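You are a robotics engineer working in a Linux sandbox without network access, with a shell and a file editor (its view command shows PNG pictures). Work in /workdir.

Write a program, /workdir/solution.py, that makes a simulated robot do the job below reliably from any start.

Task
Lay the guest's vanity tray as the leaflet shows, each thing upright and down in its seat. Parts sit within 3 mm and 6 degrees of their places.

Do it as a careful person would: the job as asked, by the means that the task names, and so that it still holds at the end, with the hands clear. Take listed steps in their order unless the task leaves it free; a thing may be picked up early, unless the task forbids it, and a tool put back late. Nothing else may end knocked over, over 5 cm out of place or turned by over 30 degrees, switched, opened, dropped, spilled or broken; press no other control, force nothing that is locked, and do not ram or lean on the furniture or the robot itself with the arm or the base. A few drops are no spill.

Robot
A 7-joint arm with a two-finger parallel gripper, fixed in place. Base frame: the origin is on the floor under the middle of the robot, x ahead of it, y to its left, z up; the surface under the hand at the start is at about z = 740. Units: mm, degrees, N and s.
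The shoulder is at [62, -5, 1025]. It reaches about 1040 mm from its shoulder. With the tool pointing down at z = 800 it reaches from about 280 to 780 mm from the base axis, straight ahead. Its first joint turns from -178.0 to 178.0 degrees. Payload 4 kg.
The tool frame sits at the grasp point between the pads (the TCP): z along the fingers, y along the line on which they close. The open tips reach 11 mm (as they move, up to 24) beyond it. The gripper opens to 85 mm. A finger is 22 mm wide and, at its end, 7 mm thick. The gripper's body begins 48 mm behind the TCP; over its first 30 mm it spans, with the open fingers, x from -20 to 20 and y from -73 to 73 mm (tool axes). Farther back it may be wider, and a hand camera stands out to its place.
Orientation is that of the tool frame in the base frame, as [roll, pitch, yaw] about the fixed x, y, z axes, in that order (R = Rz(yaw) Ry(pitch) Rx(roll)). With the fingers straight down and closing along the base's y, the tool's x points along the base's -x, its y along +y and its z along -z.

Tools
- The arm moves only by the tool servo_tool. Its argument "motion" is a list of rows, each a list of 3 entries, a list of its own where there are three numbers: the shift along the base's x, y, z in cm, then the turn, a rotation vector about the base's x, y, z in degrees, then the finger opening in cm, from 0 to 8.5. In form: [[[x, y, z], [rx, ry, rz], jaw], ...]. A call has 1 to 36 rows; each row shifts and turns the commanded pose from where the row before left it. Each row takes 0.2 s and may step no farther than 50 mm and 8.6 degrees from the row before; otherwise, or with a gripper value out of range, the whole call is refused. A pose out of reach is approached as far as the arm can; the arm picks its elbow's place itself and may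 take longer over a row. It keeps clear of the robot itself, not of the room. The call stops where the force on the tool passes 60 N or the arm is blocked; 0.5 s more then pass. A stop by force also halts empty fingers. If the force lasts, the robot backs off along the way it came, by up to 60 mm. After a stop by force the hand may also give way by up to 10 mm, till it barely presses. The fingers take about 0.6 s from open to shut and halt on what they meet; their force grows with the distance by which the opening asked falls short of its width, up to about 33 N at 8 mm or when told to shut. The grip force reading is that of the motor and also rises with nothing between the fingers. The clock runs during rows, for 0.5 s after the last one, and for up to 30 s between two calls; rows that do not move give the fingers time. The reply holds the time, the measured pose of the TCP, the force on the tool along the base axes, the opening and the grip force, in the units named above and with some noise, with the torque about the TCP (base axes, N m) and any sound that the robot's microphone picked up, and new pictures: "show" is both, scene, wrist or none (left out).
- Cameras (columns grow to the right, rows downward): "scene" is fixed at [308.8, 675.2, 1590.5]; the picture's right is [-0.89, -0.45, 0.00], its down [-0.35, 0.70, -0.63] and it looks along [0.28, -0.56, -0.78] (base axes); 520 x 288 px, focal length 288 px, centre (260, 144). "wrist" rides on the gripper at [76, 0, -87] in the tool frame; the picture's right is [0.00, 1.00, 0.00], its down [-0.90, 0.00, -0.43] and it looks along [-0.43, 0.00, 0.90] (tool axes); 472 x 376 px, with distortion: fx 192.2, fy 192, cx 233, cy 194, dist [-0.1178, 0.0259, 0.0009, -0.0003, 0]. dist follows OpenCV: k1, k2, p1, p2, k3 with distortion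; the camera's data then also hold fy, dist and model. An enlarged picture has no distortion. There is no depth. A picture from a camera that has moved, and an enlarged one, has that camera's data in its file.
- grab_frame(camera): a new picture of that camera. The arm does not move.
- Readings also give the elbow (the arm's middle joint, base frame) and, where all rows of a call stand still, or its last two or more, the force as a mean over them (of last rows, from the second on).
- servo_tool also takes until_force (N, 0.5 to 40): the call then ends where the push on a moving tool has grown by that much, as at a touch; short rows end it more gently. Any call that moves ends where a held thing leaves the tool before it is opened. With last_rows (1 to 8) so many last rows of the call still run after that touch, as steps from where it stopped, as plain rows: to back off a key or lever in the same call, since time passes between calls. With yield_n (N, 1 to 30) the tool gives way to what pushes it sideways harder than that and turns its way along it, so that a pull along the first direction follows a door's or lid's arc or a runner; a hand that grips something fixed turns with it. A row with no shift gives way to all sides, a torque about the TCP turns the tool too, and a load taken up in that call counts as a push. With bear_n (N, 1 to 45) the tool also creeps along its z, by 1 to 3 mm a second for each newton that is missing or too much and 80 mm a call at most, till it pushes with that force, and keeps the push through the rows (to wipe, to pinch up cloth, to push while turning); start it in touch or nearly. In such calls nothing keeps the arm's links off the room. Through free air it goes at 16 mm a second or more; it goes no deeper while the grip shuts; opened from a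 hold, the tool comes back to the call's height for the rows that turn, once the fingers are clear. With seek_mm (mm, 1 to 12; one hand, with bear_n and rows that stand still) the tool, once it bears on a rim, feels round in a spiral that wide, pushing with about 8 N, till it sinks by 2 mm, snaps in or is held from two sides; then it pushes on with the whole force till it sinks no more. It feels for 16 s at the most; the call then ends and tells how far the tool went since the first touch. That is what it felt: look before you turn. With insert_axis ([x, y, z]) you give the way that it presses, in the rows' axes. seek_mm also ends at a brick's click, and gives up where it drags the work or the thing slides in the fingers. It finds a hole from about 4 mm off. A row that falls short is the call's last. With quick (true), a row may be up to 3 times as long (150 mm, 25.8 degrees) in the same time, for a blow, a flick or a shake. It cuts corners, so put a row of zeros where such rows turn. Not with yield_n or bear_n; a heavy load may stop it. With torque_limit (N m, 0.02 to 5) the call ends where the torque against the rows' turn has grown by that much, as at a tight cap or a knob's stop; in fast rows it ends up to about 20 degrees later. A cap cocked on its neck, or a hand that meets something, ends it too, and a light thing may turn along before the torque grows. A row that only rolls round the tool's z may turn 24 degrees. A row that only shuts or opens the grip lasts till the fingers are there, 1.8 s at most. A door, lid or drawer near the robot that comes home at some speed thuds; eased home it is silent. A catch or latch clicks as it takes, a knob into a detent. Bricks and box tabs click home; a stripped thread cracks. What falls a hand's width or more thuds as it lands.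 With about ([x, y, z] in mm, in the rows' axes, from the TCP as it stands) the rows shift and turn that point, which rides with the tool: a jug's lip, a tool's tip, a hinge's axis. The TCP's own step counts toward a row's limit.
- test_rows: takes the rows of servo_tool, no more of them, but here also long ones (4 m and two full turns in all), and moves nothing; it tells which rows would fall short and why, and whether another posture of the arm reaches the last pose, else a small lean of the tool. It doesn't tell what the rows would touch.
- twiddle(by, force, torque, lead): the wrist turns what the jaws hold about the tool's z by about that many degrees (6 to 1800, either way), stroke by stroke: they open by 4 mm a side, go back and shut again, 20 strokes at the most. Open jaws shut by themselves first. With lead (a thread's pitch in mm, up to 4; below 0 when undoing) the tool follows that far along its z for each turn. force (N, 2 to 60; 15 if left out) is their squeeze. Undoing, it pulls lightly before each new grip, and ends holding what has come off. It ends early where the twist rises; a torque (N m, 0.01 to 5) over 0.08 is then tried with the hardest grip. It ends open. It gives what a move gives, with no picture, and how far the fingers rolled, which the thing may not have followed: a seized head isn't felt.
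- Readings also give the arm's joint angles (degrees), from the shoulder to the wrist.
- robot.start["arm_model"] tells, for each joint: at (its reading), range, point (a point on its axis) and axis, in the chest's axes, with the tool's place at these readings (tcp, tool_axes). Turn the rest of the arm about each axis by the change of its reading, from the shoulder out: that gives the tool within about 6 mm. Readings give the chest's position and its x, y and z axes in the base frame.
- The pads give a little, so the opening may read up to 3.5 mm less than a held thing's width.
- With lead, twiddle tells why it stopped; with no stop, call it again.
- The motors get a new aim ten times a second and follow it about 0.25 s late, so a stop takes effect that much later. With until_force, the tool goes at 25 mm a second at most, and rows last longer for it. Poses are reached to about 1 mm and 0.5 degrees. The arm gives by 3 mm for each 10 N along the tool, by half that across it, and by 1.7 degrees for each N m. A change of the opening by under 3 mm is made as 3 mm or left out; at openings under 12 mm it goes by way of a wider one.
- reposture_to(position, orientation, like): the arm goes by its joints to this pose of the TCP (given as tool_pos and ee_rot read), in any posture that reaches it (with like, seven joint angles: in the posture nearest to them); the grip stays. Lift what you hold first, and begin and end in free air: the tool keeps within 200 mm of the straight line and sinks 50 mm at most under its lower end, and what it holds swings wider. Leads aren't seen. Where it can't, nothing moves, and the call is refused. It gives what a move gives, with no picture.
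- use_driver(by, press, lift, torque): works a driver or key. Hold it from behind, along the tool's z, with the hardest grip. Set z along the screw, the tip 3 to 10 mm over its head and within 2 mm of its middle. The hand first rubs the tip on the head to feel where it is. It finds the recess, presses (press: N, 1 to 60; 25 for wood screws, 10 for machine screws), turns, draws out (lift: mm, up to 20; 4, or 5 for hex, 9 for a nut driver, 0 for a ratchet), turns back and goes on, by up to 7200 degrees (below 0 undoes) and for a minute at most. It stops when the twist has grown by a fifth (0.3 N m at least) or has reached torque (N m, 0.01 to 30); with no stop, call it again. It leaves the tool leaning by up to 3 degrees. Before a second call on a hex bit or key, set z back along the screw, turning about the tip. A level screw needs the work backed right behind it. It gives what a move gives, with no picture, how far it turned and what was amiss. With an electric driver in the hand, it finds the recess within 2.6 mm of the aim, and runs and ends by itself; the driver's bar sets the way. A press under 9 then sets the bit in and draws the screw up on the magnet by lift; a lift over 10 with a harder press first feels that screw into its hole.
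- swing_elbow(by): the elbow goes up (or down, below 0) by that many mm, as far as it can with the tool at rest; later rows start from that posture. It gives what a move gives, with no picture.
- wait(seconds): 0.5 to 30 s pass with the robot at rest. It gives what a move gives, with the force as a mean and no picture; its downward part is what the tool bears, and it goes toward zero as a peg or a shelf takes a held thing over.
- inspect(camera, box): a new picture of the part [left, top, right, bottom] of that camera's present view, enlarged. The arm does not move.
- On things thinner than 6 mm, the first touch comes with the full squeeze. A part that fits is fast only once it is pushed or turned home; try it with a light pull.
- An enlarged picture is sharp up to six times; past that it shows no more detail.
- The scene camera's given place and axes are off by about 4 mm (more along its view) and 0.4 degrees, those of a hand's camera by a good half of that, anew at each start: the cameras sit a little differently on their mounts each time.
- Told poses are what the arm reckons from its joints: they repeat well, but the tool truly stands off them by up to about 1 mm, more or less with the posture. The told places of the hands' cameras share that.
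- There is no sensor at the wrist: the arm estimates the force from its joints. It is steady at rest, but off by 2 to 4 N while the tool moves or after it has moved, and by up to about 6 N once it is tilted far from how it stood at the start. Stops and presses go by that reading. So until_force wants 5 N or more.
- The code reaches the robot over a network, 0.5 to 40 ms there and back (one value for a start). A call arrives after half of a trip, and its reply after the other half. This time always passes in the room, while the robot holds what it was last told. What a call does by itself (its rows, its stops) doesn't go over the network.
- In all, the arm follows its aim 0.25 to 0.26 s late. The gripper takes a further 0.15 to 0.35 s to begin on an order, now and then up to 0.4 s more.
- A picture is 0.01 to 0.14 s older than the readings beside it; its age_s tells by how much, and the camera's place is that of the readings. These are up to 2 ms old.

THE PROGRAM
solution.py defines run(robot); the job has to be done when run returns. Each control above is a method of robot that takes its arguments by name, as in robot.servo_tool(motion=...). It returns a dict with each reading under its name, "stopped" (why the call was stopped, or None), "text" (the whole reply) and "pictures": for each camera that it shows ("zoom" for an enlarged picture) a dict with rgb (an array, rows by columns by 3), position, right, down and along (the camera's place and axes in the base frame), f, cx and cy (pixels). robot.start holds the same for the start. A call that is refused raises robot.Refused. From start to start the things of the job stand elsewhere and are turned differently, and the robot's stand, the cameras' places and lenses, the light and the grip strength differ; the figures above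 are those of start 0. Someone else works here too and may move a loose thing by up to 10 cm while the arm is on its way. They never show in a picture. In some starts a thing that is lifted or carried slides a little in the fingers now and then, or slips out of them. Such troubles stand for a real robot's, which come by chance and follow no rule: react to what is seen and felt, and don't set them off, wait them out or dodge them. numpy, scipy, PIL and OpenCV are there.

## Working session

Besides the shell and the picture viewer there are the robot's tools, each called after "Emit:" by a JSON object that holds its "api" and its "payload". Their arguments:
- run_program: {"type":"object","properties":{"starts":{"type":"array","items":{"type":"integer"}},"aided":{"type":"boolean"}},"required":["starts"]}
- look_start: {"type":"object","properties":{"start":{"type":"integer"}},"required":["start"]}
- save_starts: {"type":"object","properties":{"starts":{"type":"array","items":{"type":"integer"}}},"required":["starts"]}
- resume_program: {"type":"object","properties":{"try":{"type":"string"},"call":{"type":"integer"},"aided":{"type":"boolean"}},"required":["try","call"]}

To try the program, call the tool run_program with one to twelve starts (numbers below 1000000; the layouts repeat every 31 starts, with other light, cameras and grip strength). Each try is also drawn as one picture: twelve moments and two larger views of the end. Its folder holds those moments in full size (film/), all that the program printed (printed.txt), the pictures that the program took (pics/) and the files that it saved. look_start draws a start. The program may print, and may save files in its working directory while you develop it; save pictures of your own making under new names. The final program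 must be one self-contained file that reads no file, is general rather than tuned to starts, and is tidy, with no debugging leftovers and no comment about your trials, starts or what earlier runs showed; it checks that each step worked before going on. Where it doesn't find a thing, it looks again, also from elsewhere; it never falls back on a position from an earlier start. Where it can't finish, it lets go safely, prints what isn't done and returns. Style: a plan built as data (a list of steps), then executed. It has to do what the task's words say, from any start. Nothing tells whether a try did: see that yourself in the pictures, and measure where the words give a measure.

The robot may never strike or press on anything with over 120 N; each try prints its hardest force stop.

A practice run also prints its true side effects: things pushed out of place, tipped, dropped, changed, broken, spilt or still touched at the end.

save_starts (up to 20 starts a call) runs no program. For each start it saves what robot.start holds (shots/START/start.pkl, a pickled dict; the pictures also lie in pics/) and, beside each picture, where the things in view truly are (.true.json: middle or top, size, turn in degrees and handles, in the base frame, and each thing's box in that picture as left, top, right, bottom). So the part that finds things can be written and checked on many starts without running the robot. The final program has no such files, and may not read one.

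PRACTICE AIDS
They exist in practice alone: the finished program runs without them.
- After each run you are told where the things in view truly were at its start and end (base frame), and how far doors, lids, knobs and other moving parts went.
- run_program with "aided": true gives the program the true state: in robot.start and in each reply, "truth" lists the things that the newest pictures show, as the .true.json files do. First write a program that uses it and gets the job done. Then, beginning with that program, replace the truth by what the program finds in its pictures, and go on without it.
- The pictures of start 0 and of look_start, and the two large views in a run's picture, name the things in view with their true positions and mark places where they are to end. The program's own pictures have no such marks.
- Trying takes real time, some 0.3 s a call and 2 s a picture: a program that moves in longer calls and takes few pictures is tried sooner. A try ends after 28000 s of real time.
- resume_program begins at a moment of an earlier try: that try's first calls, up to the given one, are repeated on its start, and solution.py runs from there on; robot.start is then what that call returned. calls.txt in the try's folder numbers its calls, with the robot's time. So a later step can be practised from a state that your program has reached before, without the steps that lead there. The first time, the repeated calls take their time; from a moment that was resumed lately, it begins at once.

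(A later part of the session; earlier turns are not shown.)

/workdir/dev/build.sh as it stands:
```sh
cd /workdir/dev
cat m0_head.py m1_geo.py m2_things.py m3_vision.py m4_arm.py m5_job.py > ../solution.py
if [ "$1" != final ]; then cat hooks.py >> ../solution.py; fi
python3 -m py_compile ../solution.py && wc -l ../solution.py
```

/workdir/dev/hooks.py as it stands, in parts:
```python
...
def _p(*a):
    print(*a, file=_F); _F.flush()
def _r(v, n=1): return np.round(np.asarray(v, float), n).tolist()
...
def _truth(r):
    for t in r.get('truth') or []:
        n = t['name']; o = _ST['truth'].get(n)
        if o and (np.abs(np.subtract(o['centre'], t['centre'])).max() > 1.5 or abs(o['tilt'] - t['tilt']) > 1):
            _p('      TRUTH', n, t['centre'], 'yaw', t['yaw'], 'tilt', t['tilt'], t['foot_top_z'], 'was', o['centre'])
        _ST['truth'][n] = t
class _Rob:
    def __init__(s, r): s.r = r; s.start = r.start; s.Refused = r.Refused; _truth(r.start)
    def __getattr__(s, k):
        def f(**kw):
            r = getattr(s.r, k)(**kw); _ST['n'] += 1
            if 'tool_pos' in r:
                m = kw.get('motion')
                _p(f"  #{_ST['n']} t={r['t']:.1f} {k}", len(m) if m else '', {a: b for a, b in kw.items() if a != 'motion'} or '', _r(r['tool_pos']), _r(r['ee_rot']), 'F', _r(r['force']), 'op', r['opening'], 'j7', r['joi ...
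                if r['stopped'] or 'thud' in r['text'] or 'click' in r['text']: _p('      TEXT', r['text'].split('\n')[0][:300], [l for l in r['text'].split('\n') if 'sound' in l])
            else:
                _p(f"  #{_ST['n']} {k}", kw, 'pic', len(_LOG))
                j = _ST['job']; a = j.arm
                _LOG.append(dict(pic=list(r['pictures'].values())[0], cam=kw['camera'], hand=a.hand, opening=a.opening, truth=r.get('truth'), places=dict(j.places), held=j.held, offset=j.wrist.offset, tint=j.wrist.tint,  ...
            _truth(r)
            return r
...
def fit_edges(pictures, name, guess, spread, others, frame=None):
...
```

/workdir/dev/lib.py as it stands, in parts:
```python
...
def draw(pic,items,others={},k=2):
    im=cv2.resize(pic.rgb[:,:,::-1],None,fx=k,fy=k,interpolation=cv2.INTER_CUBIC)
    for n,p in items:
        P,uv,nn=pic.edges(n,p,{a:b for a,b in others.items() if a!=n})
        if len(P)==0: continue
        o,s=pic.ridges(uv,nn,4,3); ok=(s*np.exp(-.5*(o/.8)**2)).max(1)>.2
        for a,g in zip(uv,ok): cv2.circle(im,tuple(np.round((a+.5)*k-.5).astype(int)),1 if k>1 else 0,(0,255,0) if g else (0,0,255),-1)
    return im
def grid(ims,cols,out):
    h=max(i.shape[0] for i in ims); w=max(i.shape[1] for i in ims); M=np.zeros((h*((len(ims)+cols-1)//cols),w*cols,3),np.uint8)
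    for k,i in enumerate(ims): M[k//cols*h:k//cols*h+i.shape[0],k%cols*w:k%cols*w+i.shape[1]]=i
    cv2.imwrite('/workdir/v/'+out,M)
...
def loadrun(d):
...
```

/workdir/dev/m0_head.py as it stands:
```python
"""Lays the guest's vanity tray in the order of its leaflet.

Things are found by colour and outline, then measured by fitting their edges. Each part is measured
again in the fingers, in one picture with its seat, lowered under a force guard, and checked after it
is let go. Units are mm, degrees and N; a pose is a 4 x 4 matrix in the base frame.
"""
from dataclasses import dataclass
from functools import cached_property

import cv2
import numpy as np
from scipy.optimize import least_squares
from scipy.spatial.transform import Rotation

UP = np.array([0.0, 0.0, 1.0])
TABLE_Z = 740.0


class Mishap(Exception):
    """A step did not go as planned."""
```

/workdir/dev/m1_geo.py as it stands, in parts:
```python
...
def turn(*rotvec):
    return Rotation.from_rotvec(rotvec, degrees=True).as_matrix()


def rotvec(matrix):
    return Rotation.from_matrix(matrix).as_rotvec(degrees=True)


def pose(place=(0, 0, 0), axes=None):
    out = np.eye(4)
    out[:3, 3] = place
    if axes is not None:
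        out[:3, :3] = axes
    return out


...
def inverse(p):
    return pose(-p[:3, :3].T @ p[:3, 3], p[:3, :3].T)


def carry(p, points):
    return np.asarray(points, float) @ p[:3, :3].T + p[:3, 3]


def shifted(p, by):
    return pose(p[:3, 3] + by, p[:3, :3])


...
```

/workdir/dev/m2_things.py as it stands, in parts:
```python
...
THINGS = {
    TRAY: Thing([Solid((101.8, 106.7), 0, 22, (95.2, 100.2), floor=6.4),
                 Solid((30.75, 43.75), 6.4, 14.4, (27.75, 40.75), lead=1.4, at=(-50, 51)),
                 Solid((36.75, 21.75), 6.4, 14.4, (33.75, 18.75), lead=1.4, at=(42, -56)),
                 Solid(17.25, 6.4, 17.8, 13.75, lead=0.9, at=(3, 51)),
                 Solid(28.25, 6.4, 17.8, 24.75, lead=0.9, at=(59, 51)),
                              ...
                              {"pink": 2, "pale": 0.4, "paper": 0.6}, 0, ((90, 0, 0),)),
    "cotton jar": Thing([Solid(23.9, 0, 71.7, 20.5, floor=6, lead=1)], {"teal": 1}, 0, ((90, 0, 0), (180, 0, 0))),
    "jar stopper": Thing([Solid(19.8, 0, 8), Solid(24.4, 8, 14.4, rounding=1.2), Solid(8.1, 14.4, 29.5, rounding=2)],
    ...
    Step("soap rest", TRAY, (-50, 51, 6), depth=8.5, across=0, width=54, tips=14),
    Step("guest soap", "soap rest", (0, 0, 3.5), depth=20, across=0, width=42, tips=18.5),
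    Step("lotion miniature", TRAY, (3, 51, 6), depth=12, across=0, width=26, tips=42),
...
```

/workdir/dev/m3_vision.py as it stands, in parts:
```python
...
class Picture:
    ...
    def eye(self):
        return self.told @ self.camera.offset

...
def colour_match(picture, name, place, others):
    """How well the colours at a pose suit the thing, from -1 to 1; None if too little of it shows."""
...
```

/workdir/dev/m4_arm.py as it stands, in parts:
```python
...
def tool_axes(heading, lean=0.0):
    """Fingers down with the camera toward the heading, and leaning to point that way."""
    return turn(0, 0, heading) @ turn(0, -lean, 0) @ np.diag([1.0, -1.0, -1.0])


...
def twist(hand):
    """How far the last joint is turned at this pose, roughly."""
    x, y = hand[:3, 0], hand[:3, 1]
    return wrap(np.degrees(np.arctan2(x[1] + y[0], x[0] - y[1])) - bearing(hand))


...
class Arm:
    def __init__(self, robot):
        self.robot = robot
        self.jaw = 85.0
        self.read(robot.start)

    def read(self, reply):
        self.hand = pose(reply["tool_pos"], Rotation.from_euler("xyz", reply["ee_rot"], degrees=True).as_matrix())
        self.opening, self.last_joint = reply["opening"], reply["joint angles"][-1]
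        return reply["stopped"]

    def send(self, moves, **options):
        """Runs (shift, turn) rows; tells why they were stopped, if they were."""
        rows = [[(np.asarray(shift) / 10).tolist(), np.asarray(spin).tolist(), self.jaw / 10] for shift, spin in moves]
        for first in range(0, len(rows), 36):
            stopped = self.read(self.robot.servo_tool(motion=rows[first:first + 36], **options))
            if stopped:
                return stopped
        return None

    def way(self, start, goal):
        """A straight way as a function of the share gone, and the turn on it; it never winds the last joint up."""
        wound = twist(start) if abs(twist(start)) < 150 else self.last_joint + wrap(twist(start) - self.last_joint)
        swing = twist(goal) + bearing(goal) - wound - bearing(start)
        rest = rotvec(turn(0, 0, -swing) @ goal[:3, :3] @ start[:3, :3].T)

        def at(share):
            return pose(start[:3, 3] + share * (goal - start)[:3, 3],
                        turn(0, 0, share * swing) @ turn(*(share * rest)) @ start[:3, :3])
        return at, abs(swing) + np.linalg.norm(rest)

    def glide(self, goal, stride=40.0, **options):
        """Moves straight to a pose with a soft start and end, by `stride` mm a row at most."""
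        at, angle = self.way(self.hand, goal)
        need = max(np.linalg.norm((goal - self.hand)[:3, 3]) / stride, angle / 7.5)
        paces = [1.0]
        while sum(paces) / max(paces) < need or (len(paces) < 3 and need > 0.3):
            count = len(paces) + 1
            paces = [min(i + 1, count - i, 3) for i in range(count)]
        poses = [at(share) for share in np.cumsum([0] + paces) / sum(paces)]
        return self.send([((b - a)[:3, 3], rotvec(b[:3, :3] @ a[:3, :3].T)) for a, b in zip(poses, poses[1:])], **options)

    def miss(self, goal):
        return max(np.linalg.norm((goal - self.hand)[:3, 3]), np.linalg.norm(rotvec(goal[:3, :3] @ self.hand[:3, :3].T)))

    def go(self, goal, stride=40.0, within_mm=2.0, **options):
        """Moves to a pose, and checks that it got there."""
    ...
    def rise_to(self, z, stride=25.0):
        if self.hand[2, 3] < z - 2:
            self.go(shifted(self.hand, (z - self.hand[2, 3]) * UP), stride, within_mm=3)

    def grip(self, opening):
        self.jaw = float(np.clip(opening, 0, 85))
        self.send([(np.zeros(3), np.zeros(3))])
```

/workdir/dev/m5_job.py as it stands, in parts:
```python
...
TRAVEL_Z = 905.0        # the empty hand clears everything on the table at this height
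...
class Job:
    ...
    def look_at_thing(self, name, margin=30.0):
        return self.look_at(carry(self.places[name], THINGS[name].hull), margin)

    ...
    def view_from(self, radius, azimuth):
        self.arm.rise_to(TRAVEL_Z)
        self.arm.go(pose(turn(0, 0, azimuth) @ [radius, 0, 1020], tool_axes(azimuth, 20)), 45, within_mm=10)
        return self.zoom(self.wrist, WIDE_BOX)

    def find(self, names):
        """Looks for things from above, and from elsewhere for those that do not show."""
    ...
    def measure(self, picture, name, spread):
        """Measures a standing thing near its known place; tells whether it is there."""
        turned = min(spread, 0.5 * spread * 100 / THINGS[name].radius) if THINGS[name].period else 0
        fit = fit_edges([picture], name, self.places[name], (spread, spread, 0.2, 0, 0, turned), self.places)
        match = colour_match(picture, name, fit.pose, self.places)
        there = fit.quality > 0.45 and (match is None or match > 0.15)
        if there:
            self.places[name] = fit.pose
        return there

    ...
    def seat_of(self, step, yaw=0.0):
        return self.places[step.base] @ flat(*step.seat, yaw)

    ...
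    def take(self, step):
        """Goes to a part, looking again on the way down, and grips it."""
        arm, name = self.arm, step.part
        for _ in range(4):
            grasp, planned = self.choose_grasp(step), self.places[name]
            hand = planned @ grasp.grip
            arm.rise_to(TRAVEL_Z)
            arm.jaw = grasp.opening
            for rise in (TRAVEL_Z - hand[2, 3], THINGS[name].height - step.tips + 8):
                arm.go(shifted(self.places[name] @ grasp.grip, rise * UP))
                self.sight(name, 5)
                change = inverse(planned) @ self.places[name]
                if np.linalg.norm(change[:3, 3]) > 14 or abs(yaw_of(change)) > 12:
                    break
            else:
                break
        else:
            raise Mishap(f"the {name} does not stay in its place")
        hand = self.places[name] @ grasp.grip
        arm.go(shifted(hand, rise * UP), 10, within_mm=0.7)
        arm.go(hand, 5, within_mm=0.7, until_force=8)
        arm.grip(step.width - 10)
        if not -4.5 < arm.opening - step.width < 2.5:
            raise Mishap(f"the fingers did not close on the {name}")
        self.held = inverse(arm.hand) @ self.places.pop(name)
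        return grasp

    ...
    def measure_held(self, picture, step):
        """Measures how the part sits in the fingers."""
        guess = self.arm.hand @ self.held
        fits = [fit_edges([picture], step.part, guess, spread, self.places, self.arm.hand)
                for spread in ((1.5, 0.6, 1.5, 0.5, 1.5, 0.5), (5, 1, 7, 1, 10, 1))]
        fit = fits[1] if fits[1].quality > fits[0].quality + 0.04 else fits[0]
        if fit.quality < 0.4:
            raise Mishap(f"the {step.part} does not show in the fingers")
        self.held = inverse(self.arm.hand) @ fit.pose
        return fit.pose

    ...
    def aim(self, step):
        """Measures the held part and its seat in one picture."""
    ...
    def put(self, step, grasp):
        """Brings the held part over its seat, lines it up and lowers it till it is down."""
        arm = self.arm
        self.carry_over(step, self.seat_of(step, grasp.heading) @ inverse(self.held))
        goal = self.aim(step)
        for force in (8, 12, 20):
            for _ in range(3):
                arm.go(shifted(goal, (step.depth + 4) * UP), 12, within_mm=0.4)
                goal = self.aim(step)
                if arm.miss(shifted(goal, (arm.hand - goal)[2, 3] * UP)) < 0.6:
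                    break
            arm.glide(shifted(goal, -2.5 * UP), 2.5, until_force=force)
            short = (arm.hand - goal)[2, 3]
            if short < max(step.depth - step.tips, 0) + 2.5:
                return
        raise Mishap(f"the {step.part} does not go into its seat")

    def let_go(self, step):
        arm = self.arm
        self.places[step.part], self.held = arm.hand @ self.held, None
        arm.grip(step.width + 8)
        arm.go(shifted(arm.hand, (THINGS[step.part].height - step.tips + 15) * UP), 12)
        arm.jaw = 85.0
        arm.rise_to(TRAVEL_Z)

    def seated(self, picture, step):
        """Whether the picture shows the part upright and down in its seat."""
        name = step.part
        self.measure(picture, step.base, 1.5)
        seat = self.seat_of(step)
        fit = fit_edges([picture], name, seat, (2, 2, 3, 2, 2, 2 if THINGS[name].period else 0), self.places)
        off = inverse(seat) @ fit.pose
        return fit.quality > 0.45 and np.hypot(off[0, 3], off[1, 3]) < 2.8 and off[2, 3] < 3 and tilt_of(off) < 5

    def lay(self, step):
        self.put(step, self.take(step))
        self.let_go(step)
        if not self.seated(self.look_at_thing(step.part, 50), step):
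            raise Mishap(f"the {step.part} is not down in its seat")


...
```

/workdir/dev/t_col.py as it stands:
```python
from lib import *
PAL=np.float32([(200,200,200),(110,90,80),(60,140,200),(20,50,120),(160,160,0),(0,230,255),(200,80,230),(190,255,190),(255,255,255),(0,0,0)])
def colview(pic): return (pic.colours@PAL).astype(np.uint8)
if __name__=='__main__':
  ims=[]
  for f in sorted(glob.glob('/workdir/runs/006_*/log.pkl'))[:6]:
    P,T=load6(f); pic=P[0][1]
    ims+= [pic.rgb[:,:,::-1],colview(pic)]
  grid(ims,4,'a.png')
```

View /workdir/v/a.png

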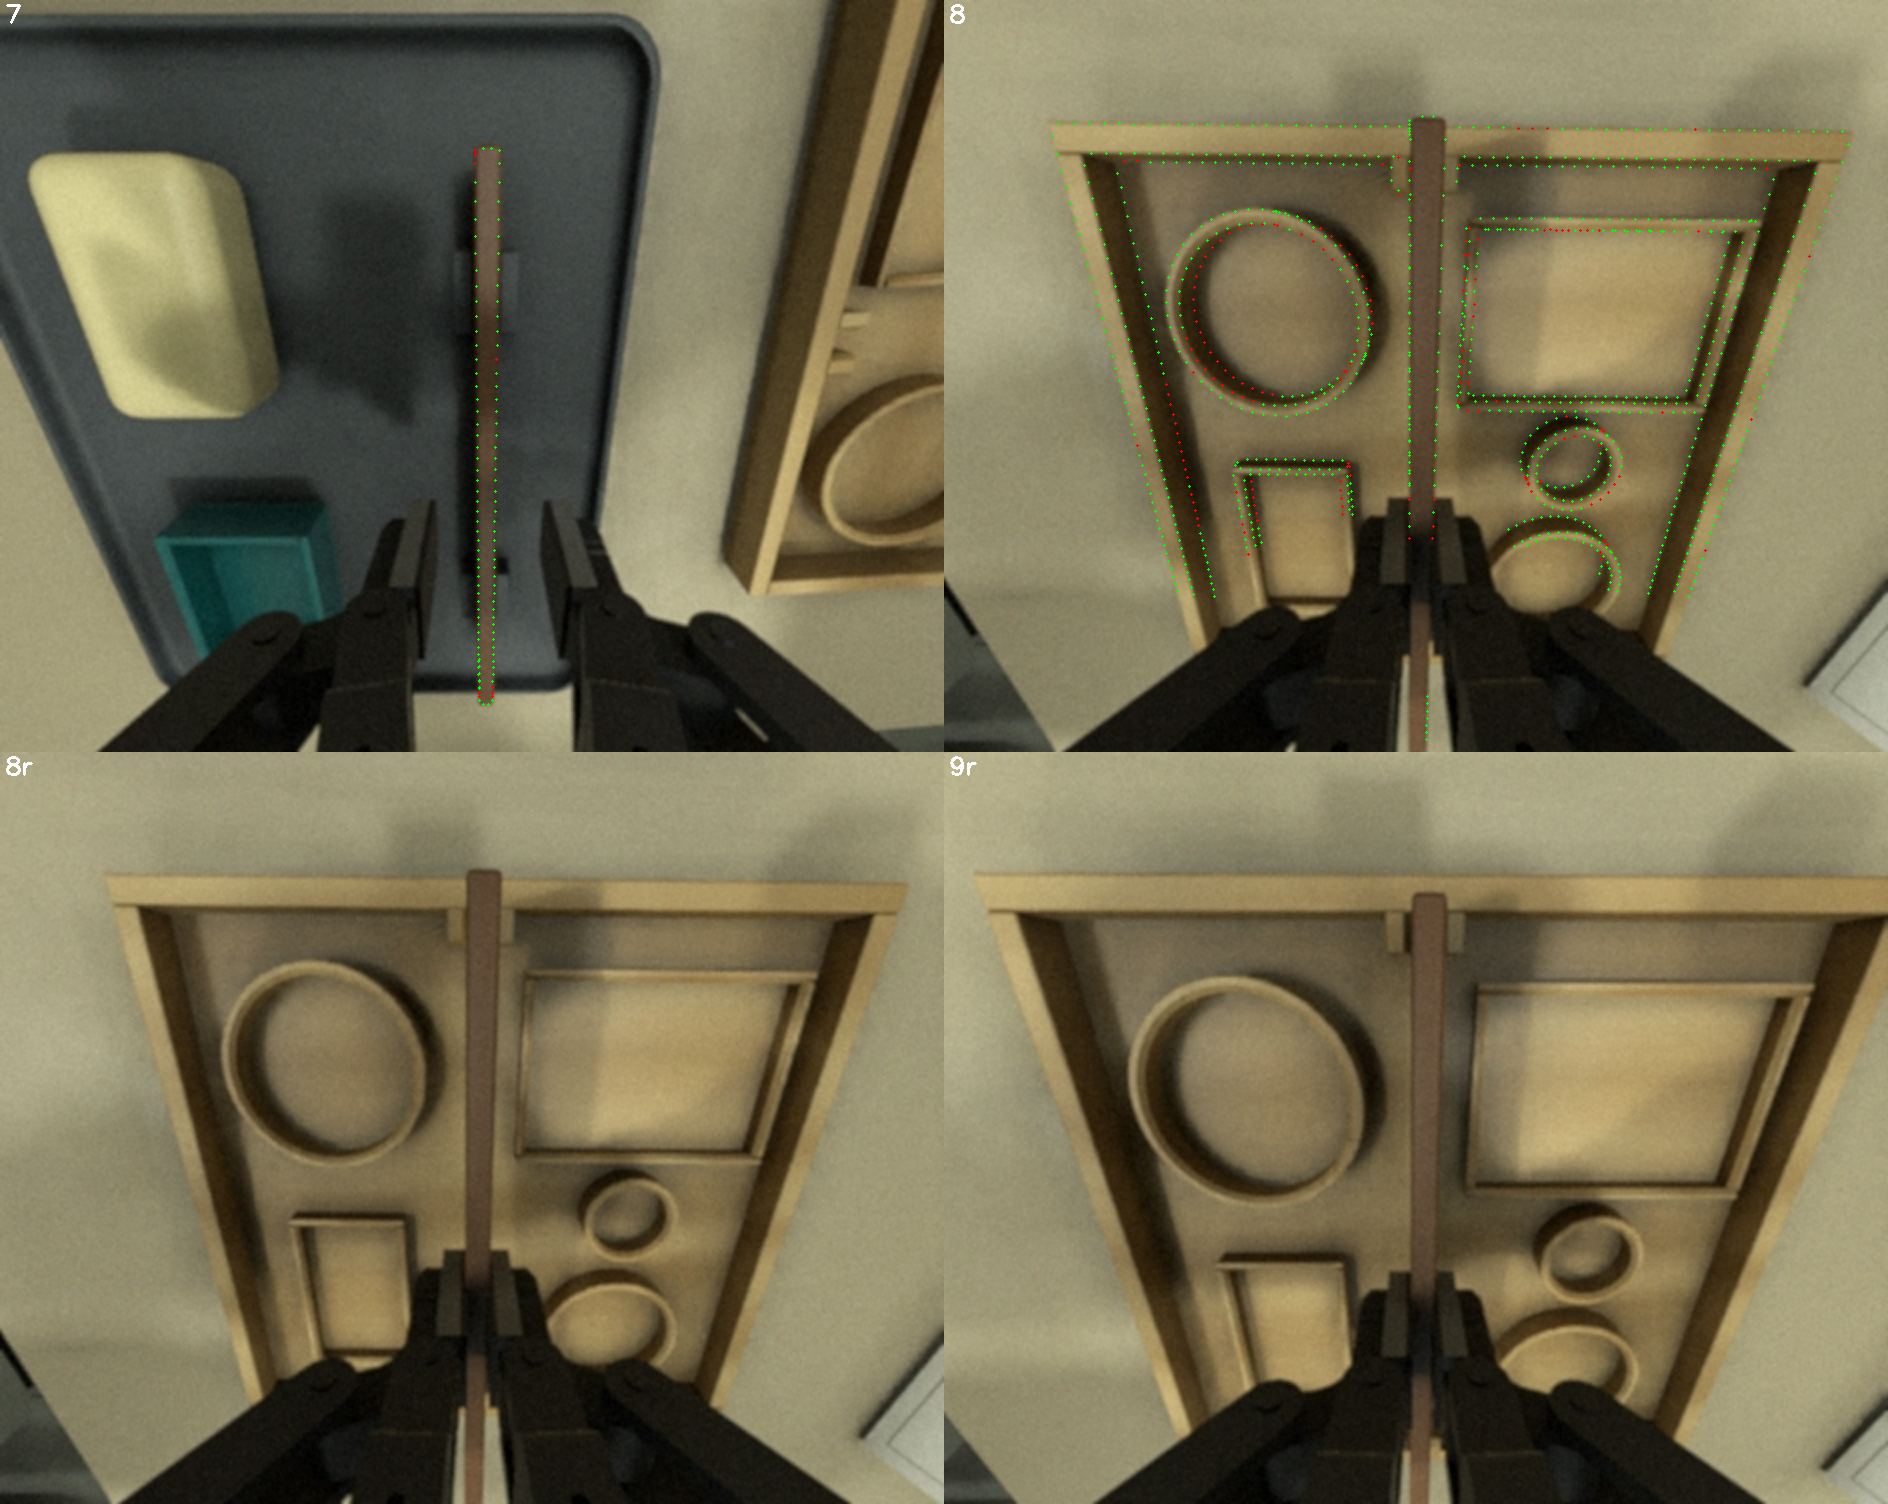

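```bash
cd /workdir/dev; grep -n -B6 'MISHAP put the cotton' ../runs/007_start0/dbg.txt | grep inspect; grep -B4 'seated False' ../runs/007_start0/dbg.txt | grep inspect
cat m0_head.py m1_geo.py m2_things.py m3_vision.py m4_arm.py > ../solution.py; cat >> ../solution.py <<'E'
def run(robot):
    a=Arm(robot); F=open('dbg.txt','w')
    base=pose((600,50,880),tool_axes(0)); a.glide(base)
    def show(tag):
        print('%-26s'%tag,np.round((a.hand-base)[:3,3],1),np.round(rotvec(a.hand[:3,:3]@base[:3,:3].T),2),file=F)
    Z=np.zeros(3); show('arrive')
    for i in range(3): a.send([(Z,Z)]); show('zero')
    a.send([(Z,Z)]*10); show('zero x10')
    for ax in range(3):
        e=np.eye(3)[ax]
        for i in range(5): a.send([(0.3*e,Z)]); show(f'+0.3 ax{ax}')
        for i in range(5): a.send([(-0.3*e,Z)]); show(f'-0.3 ax{ax}')
    for i in range(3):
        a.send([(-2*UP,Z)]*8); show('down 16')
        a.send([(Z,Z)]*3); show('zero')
        a.send([(2*UP,Z)]*8); show('up 16')
    for i in range(2):
        a.send([(-2*UP,Z)]*8,until_force=8); show('down 16 guard')
        a.send([(2*UP,Z)]*8+[(Z,Z)]*4); show('up 16 + rest')
    for i in range(6): a.send([(-3*UP,Z)]); show('down 3')
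    for i in range(6): a.send([(3*UP,Z)]); show('up 3')
    for i in range(4): a.send([(Z,0.3*UP)]); show('yaw +0.3')
    for i in range(4): a.send([(Z,-0.3*UP)]); show('yaw -0.3')
    for i in range(3):
        a.send([(np.array([20,0,0.]),Z)]*5); show('x+100')
        a.send([(np.array([-20,0,0.]),Z)]*5); show('x-100')
    print(robot.servo_tool(motion=[[[0,0,0],[0,0,0],8.5]])['text'],file=F)
E
```

```text
352-  #163 inspect {'camera': 'wrist', 'box': [125, 129, 339, 300]} pic 41
  #194 inspect {'camera': 'wrist', 'box': [146, 97, 320, 235]} pic 48
```

Emit:
{"api": "run_program", "payload": {"starts": [0], "aided": true}}

```text
start 0: the program ran to its end; ended at 82 s after 75 calls; force stops 0; side effects: none; picture: runs/008_start0/film.png
truly, at the start (base frame, mm): vanity tray middle [605.0, 93.0, 751.0], turned -94.0 degrees; divider strip middle [573.0, 299.0, 762.0], turned 172.0 degrees; soap rest middle [526.0, 396.0, 756.0], turned -98.0 degrees; guest soap middle [645.0, 380.0, 760.0], turned -98.0 degrees; lotion miniature middle [583.0, -188.0, 785.0], turned -93.0 degrees; cotton jar middle [664.0, -286.0, 780.0], turned -93.0 degrees; jar stopper middle [574.0, -282.0, 759.0], turned -93.0 degrees; pumice stone middle [507.0, -222.0, 758.0], turned -93.0 degrees; rinsing cup middle [668.0, -192.0, 786.0], turned -93.0 degrees; jar parts tray middle [591.0, -236.0, 746.0], turned -93.0 degrees
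truly, at the end (base frame, mm): vanity tray middle [605.0, 93.0, 751.0], turned -94.0 degrees; divider strip middle [573.0, 299.0, 762.0], turned 172.0 degrees; soap rest middle [526.0, 396.0, 756.0], turned -98.0 degrees; guest soap middle [645.0, 380.0, 760.0], turned -98.0 degrees; lotion miniature middle [583.0, -188.0, 785.0], turned -93.0 degrees; cotton jar middle [664.0, -286.0, 780.0], turned -93.0 degrees; jar stopper middle [574.0, -282.0, 759.0], turned -93.0 degrees; pumice stone middle [507.0, -222.0, 758.0], turned -93.0 degrees; rinsing cup middle [668.0, -192.0, 786.0], turned -93.0 degrees; jar parts tray middle [591.0, -236.0, 746.0], turned -93.0 degrees; soap parts tray middle [581.0, 353.0, 748.0], turned -98.0 degrees; vanity tray leaflet middle [938.0, 120.0, 873.0], turned -104.0 degrees
```

```bash
cd /workdir; cat runs/008_start0/dbg.txt | cut -c1-200; grep -h 'stopped in' runs/007_start0/dbg.txt | head -1 | cut -c150-; bash dev/build.sh
```

```text
arrive                     [-0.4 -1.1 -0.2] [0.  0.  0.1]
zero                       [-0.5 -0.9 -0.3] [0.1 0.  0. ]
zero                       [-0.5 -0.9 -0.1] [0.1 0.  0. ]
zero                       [-0.5 -0.9 -0.2] [0.1 0.  0. ]
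zero x10                   [-0.5 -0.9 -0.2] [0.1 0.  0. ]
+0.3 ax0                   [-0.5 -0.9 -0.2] [0.1 0.  0. ]
+0.3 ax0                   [ 0.4 -1.7 -0.3] [ 0.1  0.1 -0.1]
+0.3 ax0                   [ 0.3 -1.4  0.1] [0.1 0.  0. ]
+0.3 ax0                   [ 0.3 -1.4  0. ] [0.1 0.  0. ]
+0.3 ax0                   [ 1.5 -0.5  0.2] [0.1 0.  0. ]
-0.3 ax0                   [ 1.3 -0.6  0.1] [0.1 0.  0. ]
-0.3 ax0                   [ 0.2 -1.3 -0.1] [0.1 0.  0. ]
-0.3 ax0                   [ 0.4 -1.2  0.1] [0.1 0.  0. ]
-0.3 ax0                   [ 0.3 -1.2  0. ] [0.1 0.  0. ]
-0.3 ax0                   [ 0.3 -1.3  0. ] [0.1 0.  0. ]
+0.3 ax1                   [ 0.3 -1.3  0. ] [0.1 0.  0. ]
+0.3 ax1                   [-0.3 -0.1  0.1] [0.1 0.  0. ]
+0.3 ax1                   [-0.2 -0.2  0.3] [0.1 0.  0. ]
+0.3 ax1                   [-0.2 -0.2  0.2] [0.1 0.  0. ]
+0.3 ax1                   [-0.2 -0.2  0.2] [0.1 0.  0. ]
-0.3 ax1                   [-0.2 -0.2  0.2] [0.1 0.  0. ]
-0.3 ax1                   [-0.2 -0.2  0.2] [0.1 0.  0. ]
-0.3 ax1                   [-0.2 -0.2  0.2] [0.1 0.  0. ]
-0.3 ax1                   [-0.2 -0.2  0.2] [0.1 0.  0. ]
-0.3 ax1                   [ 0.5 -1.4  0.3] [ 0.1 -0.  -0.1]
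+0.3 ax2                   [ 0.4 -1.3  0.1] [0.1 0.  0. ]
+0.3 ax2                   [ 0.4 -1.3  0.2] [0.1 0.  0. ]
+0.3 ax2                   [ 0.4 -1.3  0.2] [0.1 0.  0. ]
+0.3 ax2                   [ 0.4 -1.2  1.1] [0.1 0.  0. ]
+0.3 ax2                   [ 0.3 -1.2  1. ] [0.1 0.  0. ]
-0.3 ax2                   [ 0.3 -1.2  1. ] [0.1 0.  0. ]
-0.3 ax2                   [ 0.3 -1.2  1. ] [0.1 0.  0. ]
-0.3 ax2                   [ 0.2 -1.2  0.2] [0.1 0.  0. ]
-0.3 ax2                   [ 0.2 -1.2  0.2] [0.1 0.  0. ]
-0.3 ax2                   [ 0.2 -1.2  0.2] [0.1 0.  0. ]
down 16                    [ -0.3  -1.8 -16.9] [0.1 0.  0. ]
zero                       [ -0.2  -1.8 -16.4] [0.1 0.  0. ]
up 16                      [-0.2 -1.5 -0.1] [0.1 0.  0. ]
down 16                    [  0.3  -1.5 -16.4] [0.1 0.  0. ]
zero                       [  0.3  -1.5 -16.2] [0.1 0.  0. ]
up 16                      [-0.2 -1.6 -0.6] [0.1 0.  0. ]
down 16                    [ -0.2  -1.1 -16.2] [0.1 0.  0. ]
zero                       [ -0.2  -1.1 -15.9] [0.1 0.  0. ]
up 16                      [-0.2 -1.2  0.1] [0.1 0.  0. ]
down 16 guard              [  0.   -1.3 -16.7] [0.1 0.  0. ]
up 16 + rest               [-0.3 -1.8 -0.7] [0.1 0.  0. ]
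down 16 guard              [  0.2  -1.3 -16.2] [0.1 0.  0. ]
up 16 + rest               [-0.2 -1.7 -0.2] [0.1 0.  0. ]
down 3                     [-0.1 -1.6 -3.6] [0.1 0.  0. ]
down 3                     [-0.4 -1.6 -5.9] [0.1 0.  0. ]
down 3                     [-0.1 -1.6 -9.2] [ 0.1  0.1 -0. ]
down 3                     [ -0.1  -1.4 -12.4] [ 0.1  0.1 -0. ]
down 3                     [  0.   -1.7 -15.8] [0.1 0.  0. ]
down 3                     [  0.   -1.5 -17.8] [0.1 0.  0. ]
up 3                       [ -0.2  -1.6 -15.3] [0.1 0.  0. ]
up 3                       [ -0.3  -1.6 -11.8] [0.1 0.  0. ]
up 3                       [-0.1 -1.7 -8.4] [0.1 0.  0. ]
up 3                       [-0.2 -1.8 -6.3] [0.1 0.  0. ]
up 3                       [-0.3 -1.7 -3.1] [0.1 0.  0. ]
up 3                       [-0.5 -1.8  0. ] [0.1 0.  0. ]
yaw +0.3                   [-0.5 -1.9  0. ] [0.1 0.  0.5]
yaw +0.3                   [-0.5 -1.8  0. ] [0.1 0.  0.5]
yaw +0.3                   [ 0.6 -1.7 -0.1] [0.1 0.  0.9]
yaw +0.3                   [ 0.5 -1.7 -0.3] [0.1 0.  1. ]
yaw -0.3                   [ 0.5 -1.7 -0.2] [0.1 0.  0.9]
yaw -0.3                   [ 0.5 -1.7 -0.2] [0.1 0.  1. ]
yaw -0.3                   [ 0.5 -1.7 -0.2] [0.1 0.  0.5]
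yaw -0.3                   [ 0.5 -1.7 -0.2] [0.1 0.  0. ]
x+100                      [98.9 -1.3 -0.9] [ 0.1  0.2 -0. ]
x-100                      [-0.4 -1.2 -0.3] [ 0.1 -0.1  0. ]
x+100                      [99.5 -1.2 -0.2] [ 0.1  0.1 -0. ]
x-100                      [-1.1 -1.4 -0.7] [ 0.1 -0.1  0. ]
x+100                      [99.8 -1.5 -1.1] [ 0.1  0.2 -0. ]
x-100                      [-1.1 -1.   0.5] [ 0.1 -0.1  0. ]
t: 82.3
tool_pos: [599.5, 48.6, 880.3]
ee_rot: [-179.9, 0.0, 0.0]
force: [2.1, -1.5, -2.0]
mean force: [2.13, -1.31, -1.98]
ft_torque: [0.37, 0.37, 0.0]
opening: 85.2
grip_force: 0.1
joint angles: [3.3, 40.0, -2.9, 80.2, 2.1, 59.9, -6.6]
elbow: [330.0, 10.1, 1347.0]
joints allow a turn about the tool's z of: [210.0, -220.0]
chest position: [0.0, 0.0, 1025.0]
chest axes: [[1.0, 0.0, 0.0], [0.0, 1.0, 0.0], [0.0, 0.0, 1.0]]
 on the tool changed by as much as was asked; the commanded pose now lies on the row's line, as far along as the tool got 
1150 ../solution.py
```

```bash
cd /workdir/dev; cat > t1.py <<'E'
from t_col import *
L=loadrun('007_start0'); ims=[]
for i in (41,48):
    v=L[i]; oth=dict(v['places']); oth.update({f[0]:f[1] for f in v['fits']})
    ims+=[draw(v['P'],[(f[0],f[1]) for f in v['fits'][-2:]],oth,k=2), cv2.resize(colview(v['P']),None,fx=2,fy=2)]
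    f=v['fits'][-1]; print(colour_match(v['P'],f[0],f[1],oth))
grid(ims,2,'a.png')
E
python3 t1.py
```

```text
-0.26379692554473877
0.6379873752593994
```

View /workdir/v/a.png

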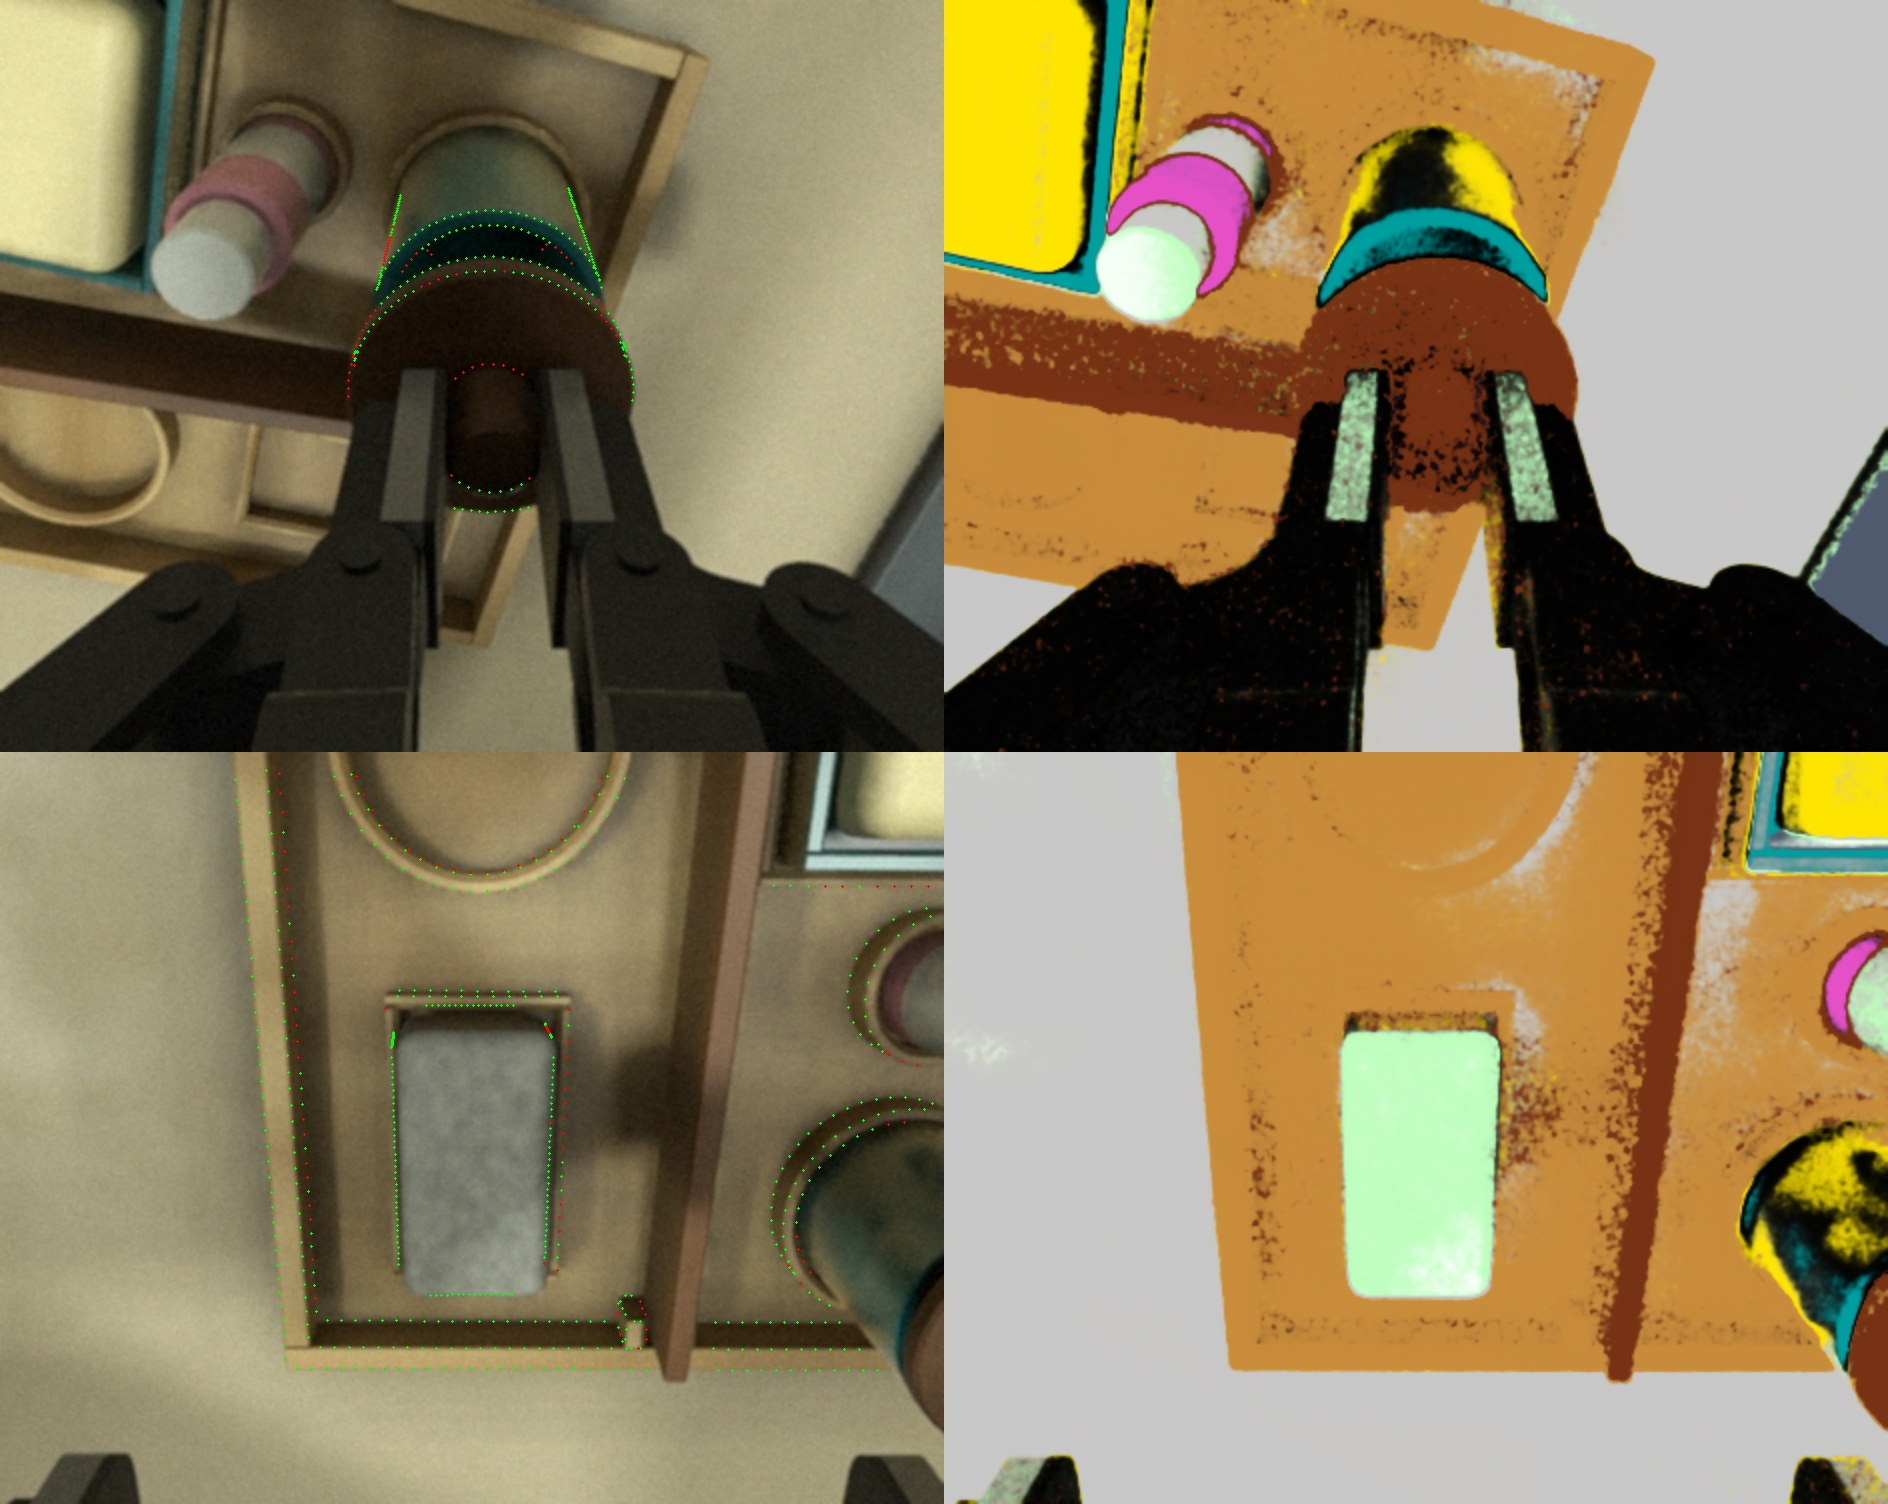

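```bash
cd /workdir/dev; python3 - <<'E'
s=open('m4_arm.py').read()
s=s.replace('''        self.read(robot.start)

''','''        self.read(robot.start)
        self.aim = self.hand

''')
a=s.index("    def send(self"); b=s.index("    def way(")
s=s[:a]+'''    def send(self, poses, **options):
        """Commands the hand through poses; tells why it was stopped, if it was."""
        rows = [[((b - a)[:3, 3] / 10).tolist(), rotvec(b[:3, :3] @ a[:3, :3].T).tolist(), self.jaw / 10]
                for a, b in zip([self.aim] + poses, poses)]
        for first in range(0, len(rows), 36):
            stopped = self.read(self.robot.servo_tool(motion=rows[first:first + 36], **options))
            if stopped:
                break
        # Rows count from the commanded pose, which the hand meets only to a millimetre.
        self.aim = self.hand if stopped or self.miss(poses[-1]) > 2.5 else self.way(poses[-1], self.hand)[0](0.25)
        return stopped

'''+s[b:]
s=s.replace('''        at, angle = self.way(self.hand, goal)
        need = max(np.linalg.norm((goal - self.hand)[:3, 3]) / stride''','''        at, angle = self.way(self.aim, goal)
        need = max(np.linalg.norm((goal - self.aim)[:3, 3]) / stride''')
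s=s.replace('''        poses = [at(share) for share in np.cumsum([0] + paces) / sum(paces)]
        return self.send([((b - a)[:3, 3], rotvec(b[:3, :3] @ a[:3, :3].T)) for a, b in zip(poses, poses[1:])], **options)
''','''        return self.send([at(share) for share in np.cumsum(paces) / sum(paces)], **options)
''')
s=s.replace("self.send([(np.zeros(3), np.zeros(3))])","self.send([self.aim])")
s=s.replace("self.go(shifted(self.hand, (z - self.hand[2, 3]) * UP)","self.go(shifted(self.aim, (z - self.aim[2, 3]) * UP)")
open('m4_arm.py','w').write(s)
s=open('m2_things.py').read()
s=s.replace('''lead=1)], {"teal": 1}, 0,''','''lead=1)], {"teal": 1, "yellow": -0.2, "black": 0}, 0,''')
s=s.replace("(0, 0, 3.5), depth=20","(0, 0, 4), depth=20")
open('m2_things.py','w').write(s)
s=open('m5_job.py').read()
s=s.replace("there = fit.quality > 0.45 and (match is None or match > 0.15)","there = fit.quality > (0.45 if match is None or match > 0.15 else 0.7)")
s=s.replace('''        arm.go(shifted(hand, rise * UP), 10, within_mm=0.7)
        arm.go(hand, 5, within_mm=0.7, until_force=8)''','''        if arm.miss(shifted(hand, rise * UP)) > 2.5:
            arm.go(shifted(hand, rise * UP), 10)
        arm.go(hand, 5, until_force=8)''')
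s=s.replace('''        fits = [fit_edges([picture], step.part, guess, spread, self.places, self.arm.hand)
                for spread in ((1.5, 0.6, 1.5, 0.5, 1.5, 0.5), (5, 1, 7, 1, 10, 1))]
''','''        spreads = ((1.5, 0.6, 1.5, 0.5, 1.5, 0.5), (5, 1, 7, 1, 10, 1))
        if step.width < 10:
            spreads = ((0.7, 0.6, 0, 0.3, 0, 0.5), (5, 0.6, 0, 0.3, 0, 0.5))
        fits = [fit_edges([picture], step.part, guess, spread, self.places, self.arm.hand) for spread in spreads]
''')
s=s.replace("12, within_mm=0.4)","12)").replace("[2, 3] * UP)) < 0.6:","[2, 3] * UP)) < 1.2:")
s=s.replace('''        arm.go(shifted(arm.hand, (THINGS[step.part].height - step.tips + 15) * UP), 12)
        arm.jaw = 85.0
        arm.rise_to(TRAVEL_Z)
''','''        arm.go(shifted(arm.aim, (THINGS[step.part].height - step.tips + 15) * UP), 12)
        arm.jaw = 85.0
''')
s=s.replace('''    def seated(self, picture, step):
        """Whether the picture shows the part upright and down in its seat."""
        name = step.part
        self.measure(picture, step.base, 1.5)
        seat = self.seat_of(step)
        fit = fit_edges([picture], name,''','''    def seated(self, pictures, step):
        """Whether the pictures show the part upright and down in its seat."""
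        name = step.part
        self.measure(pictures[0], step.base, 1.5)
        seat = self.seat_of(step)
        fit = fit_edges(pictures, name,''')
s=s.replace('''        if not self.seated(self.look_at_thing(step.part, 50), step):''','''        self.arm.rise_to(TRAVEL_Z)
        pictures = [self.look_at_thing(step.part, 50)]
        self.arm.go(pose(self.arm.aim[:3, 3], turn(0, 0, -70 * np.sign(twist(self.arm.aim))) @ self.arm.aim[:3, :3]))
        pictures.append(self.look_at_thing(step.part, 50))
        if not self.seated(pictures, step):''')
open('m5_job.py','w').write(s)
s=open('hooks.py').read()
s=s.replace("r['stopped'] or '', r.get('sound') or '')","(r['stopped'] or '')[:75], r.get('sound') or '')")
s=s.replace("""                if r['stopped'] or 'thud' in r['text'] or 'click' in r['text']: _p('      TEXT', r['text'].split('\\n')[0][:300], [l for l in r['text'].split('\\n') if 'sound' in l])""",
"""                if r['stopped'] and 'as much as was asked' not in r['stopped']: _p('      STOP', r['stopped'])
                if set(r) - _ST.setdefault('keys', set(r)): _p('      KEYS', {a: r[a] for a in set(r) - _ST['keys'] - {'mean force'}})""")
s=s.replace("""            _p('      TRUTH', n,""","""            _p('      TRUTH', n,""")
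s=s.replace("""        _ST['truth'][n] = t
""","""        _ST['truth'][n] = t
        if 'hand' in _ST and n in THINGS and np.linalg.norm(np.subtract(t['centre'], _ST['hand'][:3, 3])) < 45 and _ST['job'].held is not None:
            c = carry(inverse(_ST['hand']), t['centre']); o = _ST.get('inhand')
            if o is not None and o[0] == n and np.linalg.norm(c - o[1]) > 1.8: _p('      SLID', n, _r(c - o[1]), 'tilt', t['tilt'], 'was', o[2])
            _ST['inhand'] = (n, c, t['tilt'])
""")
s=s.replace("""                m = kw.get('motion')
""","""                m = kw.get('motion'); _ST['hand'] = pose(r['tool_pos'], Rotation.from_euler('xyz', r['ee_rot'], degrees=True).as_matrix())
""")
s=s.replace("""            _p('      TRUTH', n,""","""            _p('      TRUTH' if _ST['job'] is not None and _ST['job'].held is not None and n not in _ST['job'].places else '      MOVED', n,""")
open('hooks.py','w').write(s)
E
bash build.sh
cat > /workdir/ev.sh <<'E'
for d in /workdir/runs/$1*; do echo "== $(basename $d)"; grep -h -e MOVED -e SLID -e STOP -e MISHAP -e 'KEYS {.[a-z]' $d/dbg.txt | cut -c1-200 | head -${2:-14}; done
E
```

```text
1164 ../solution.py
```

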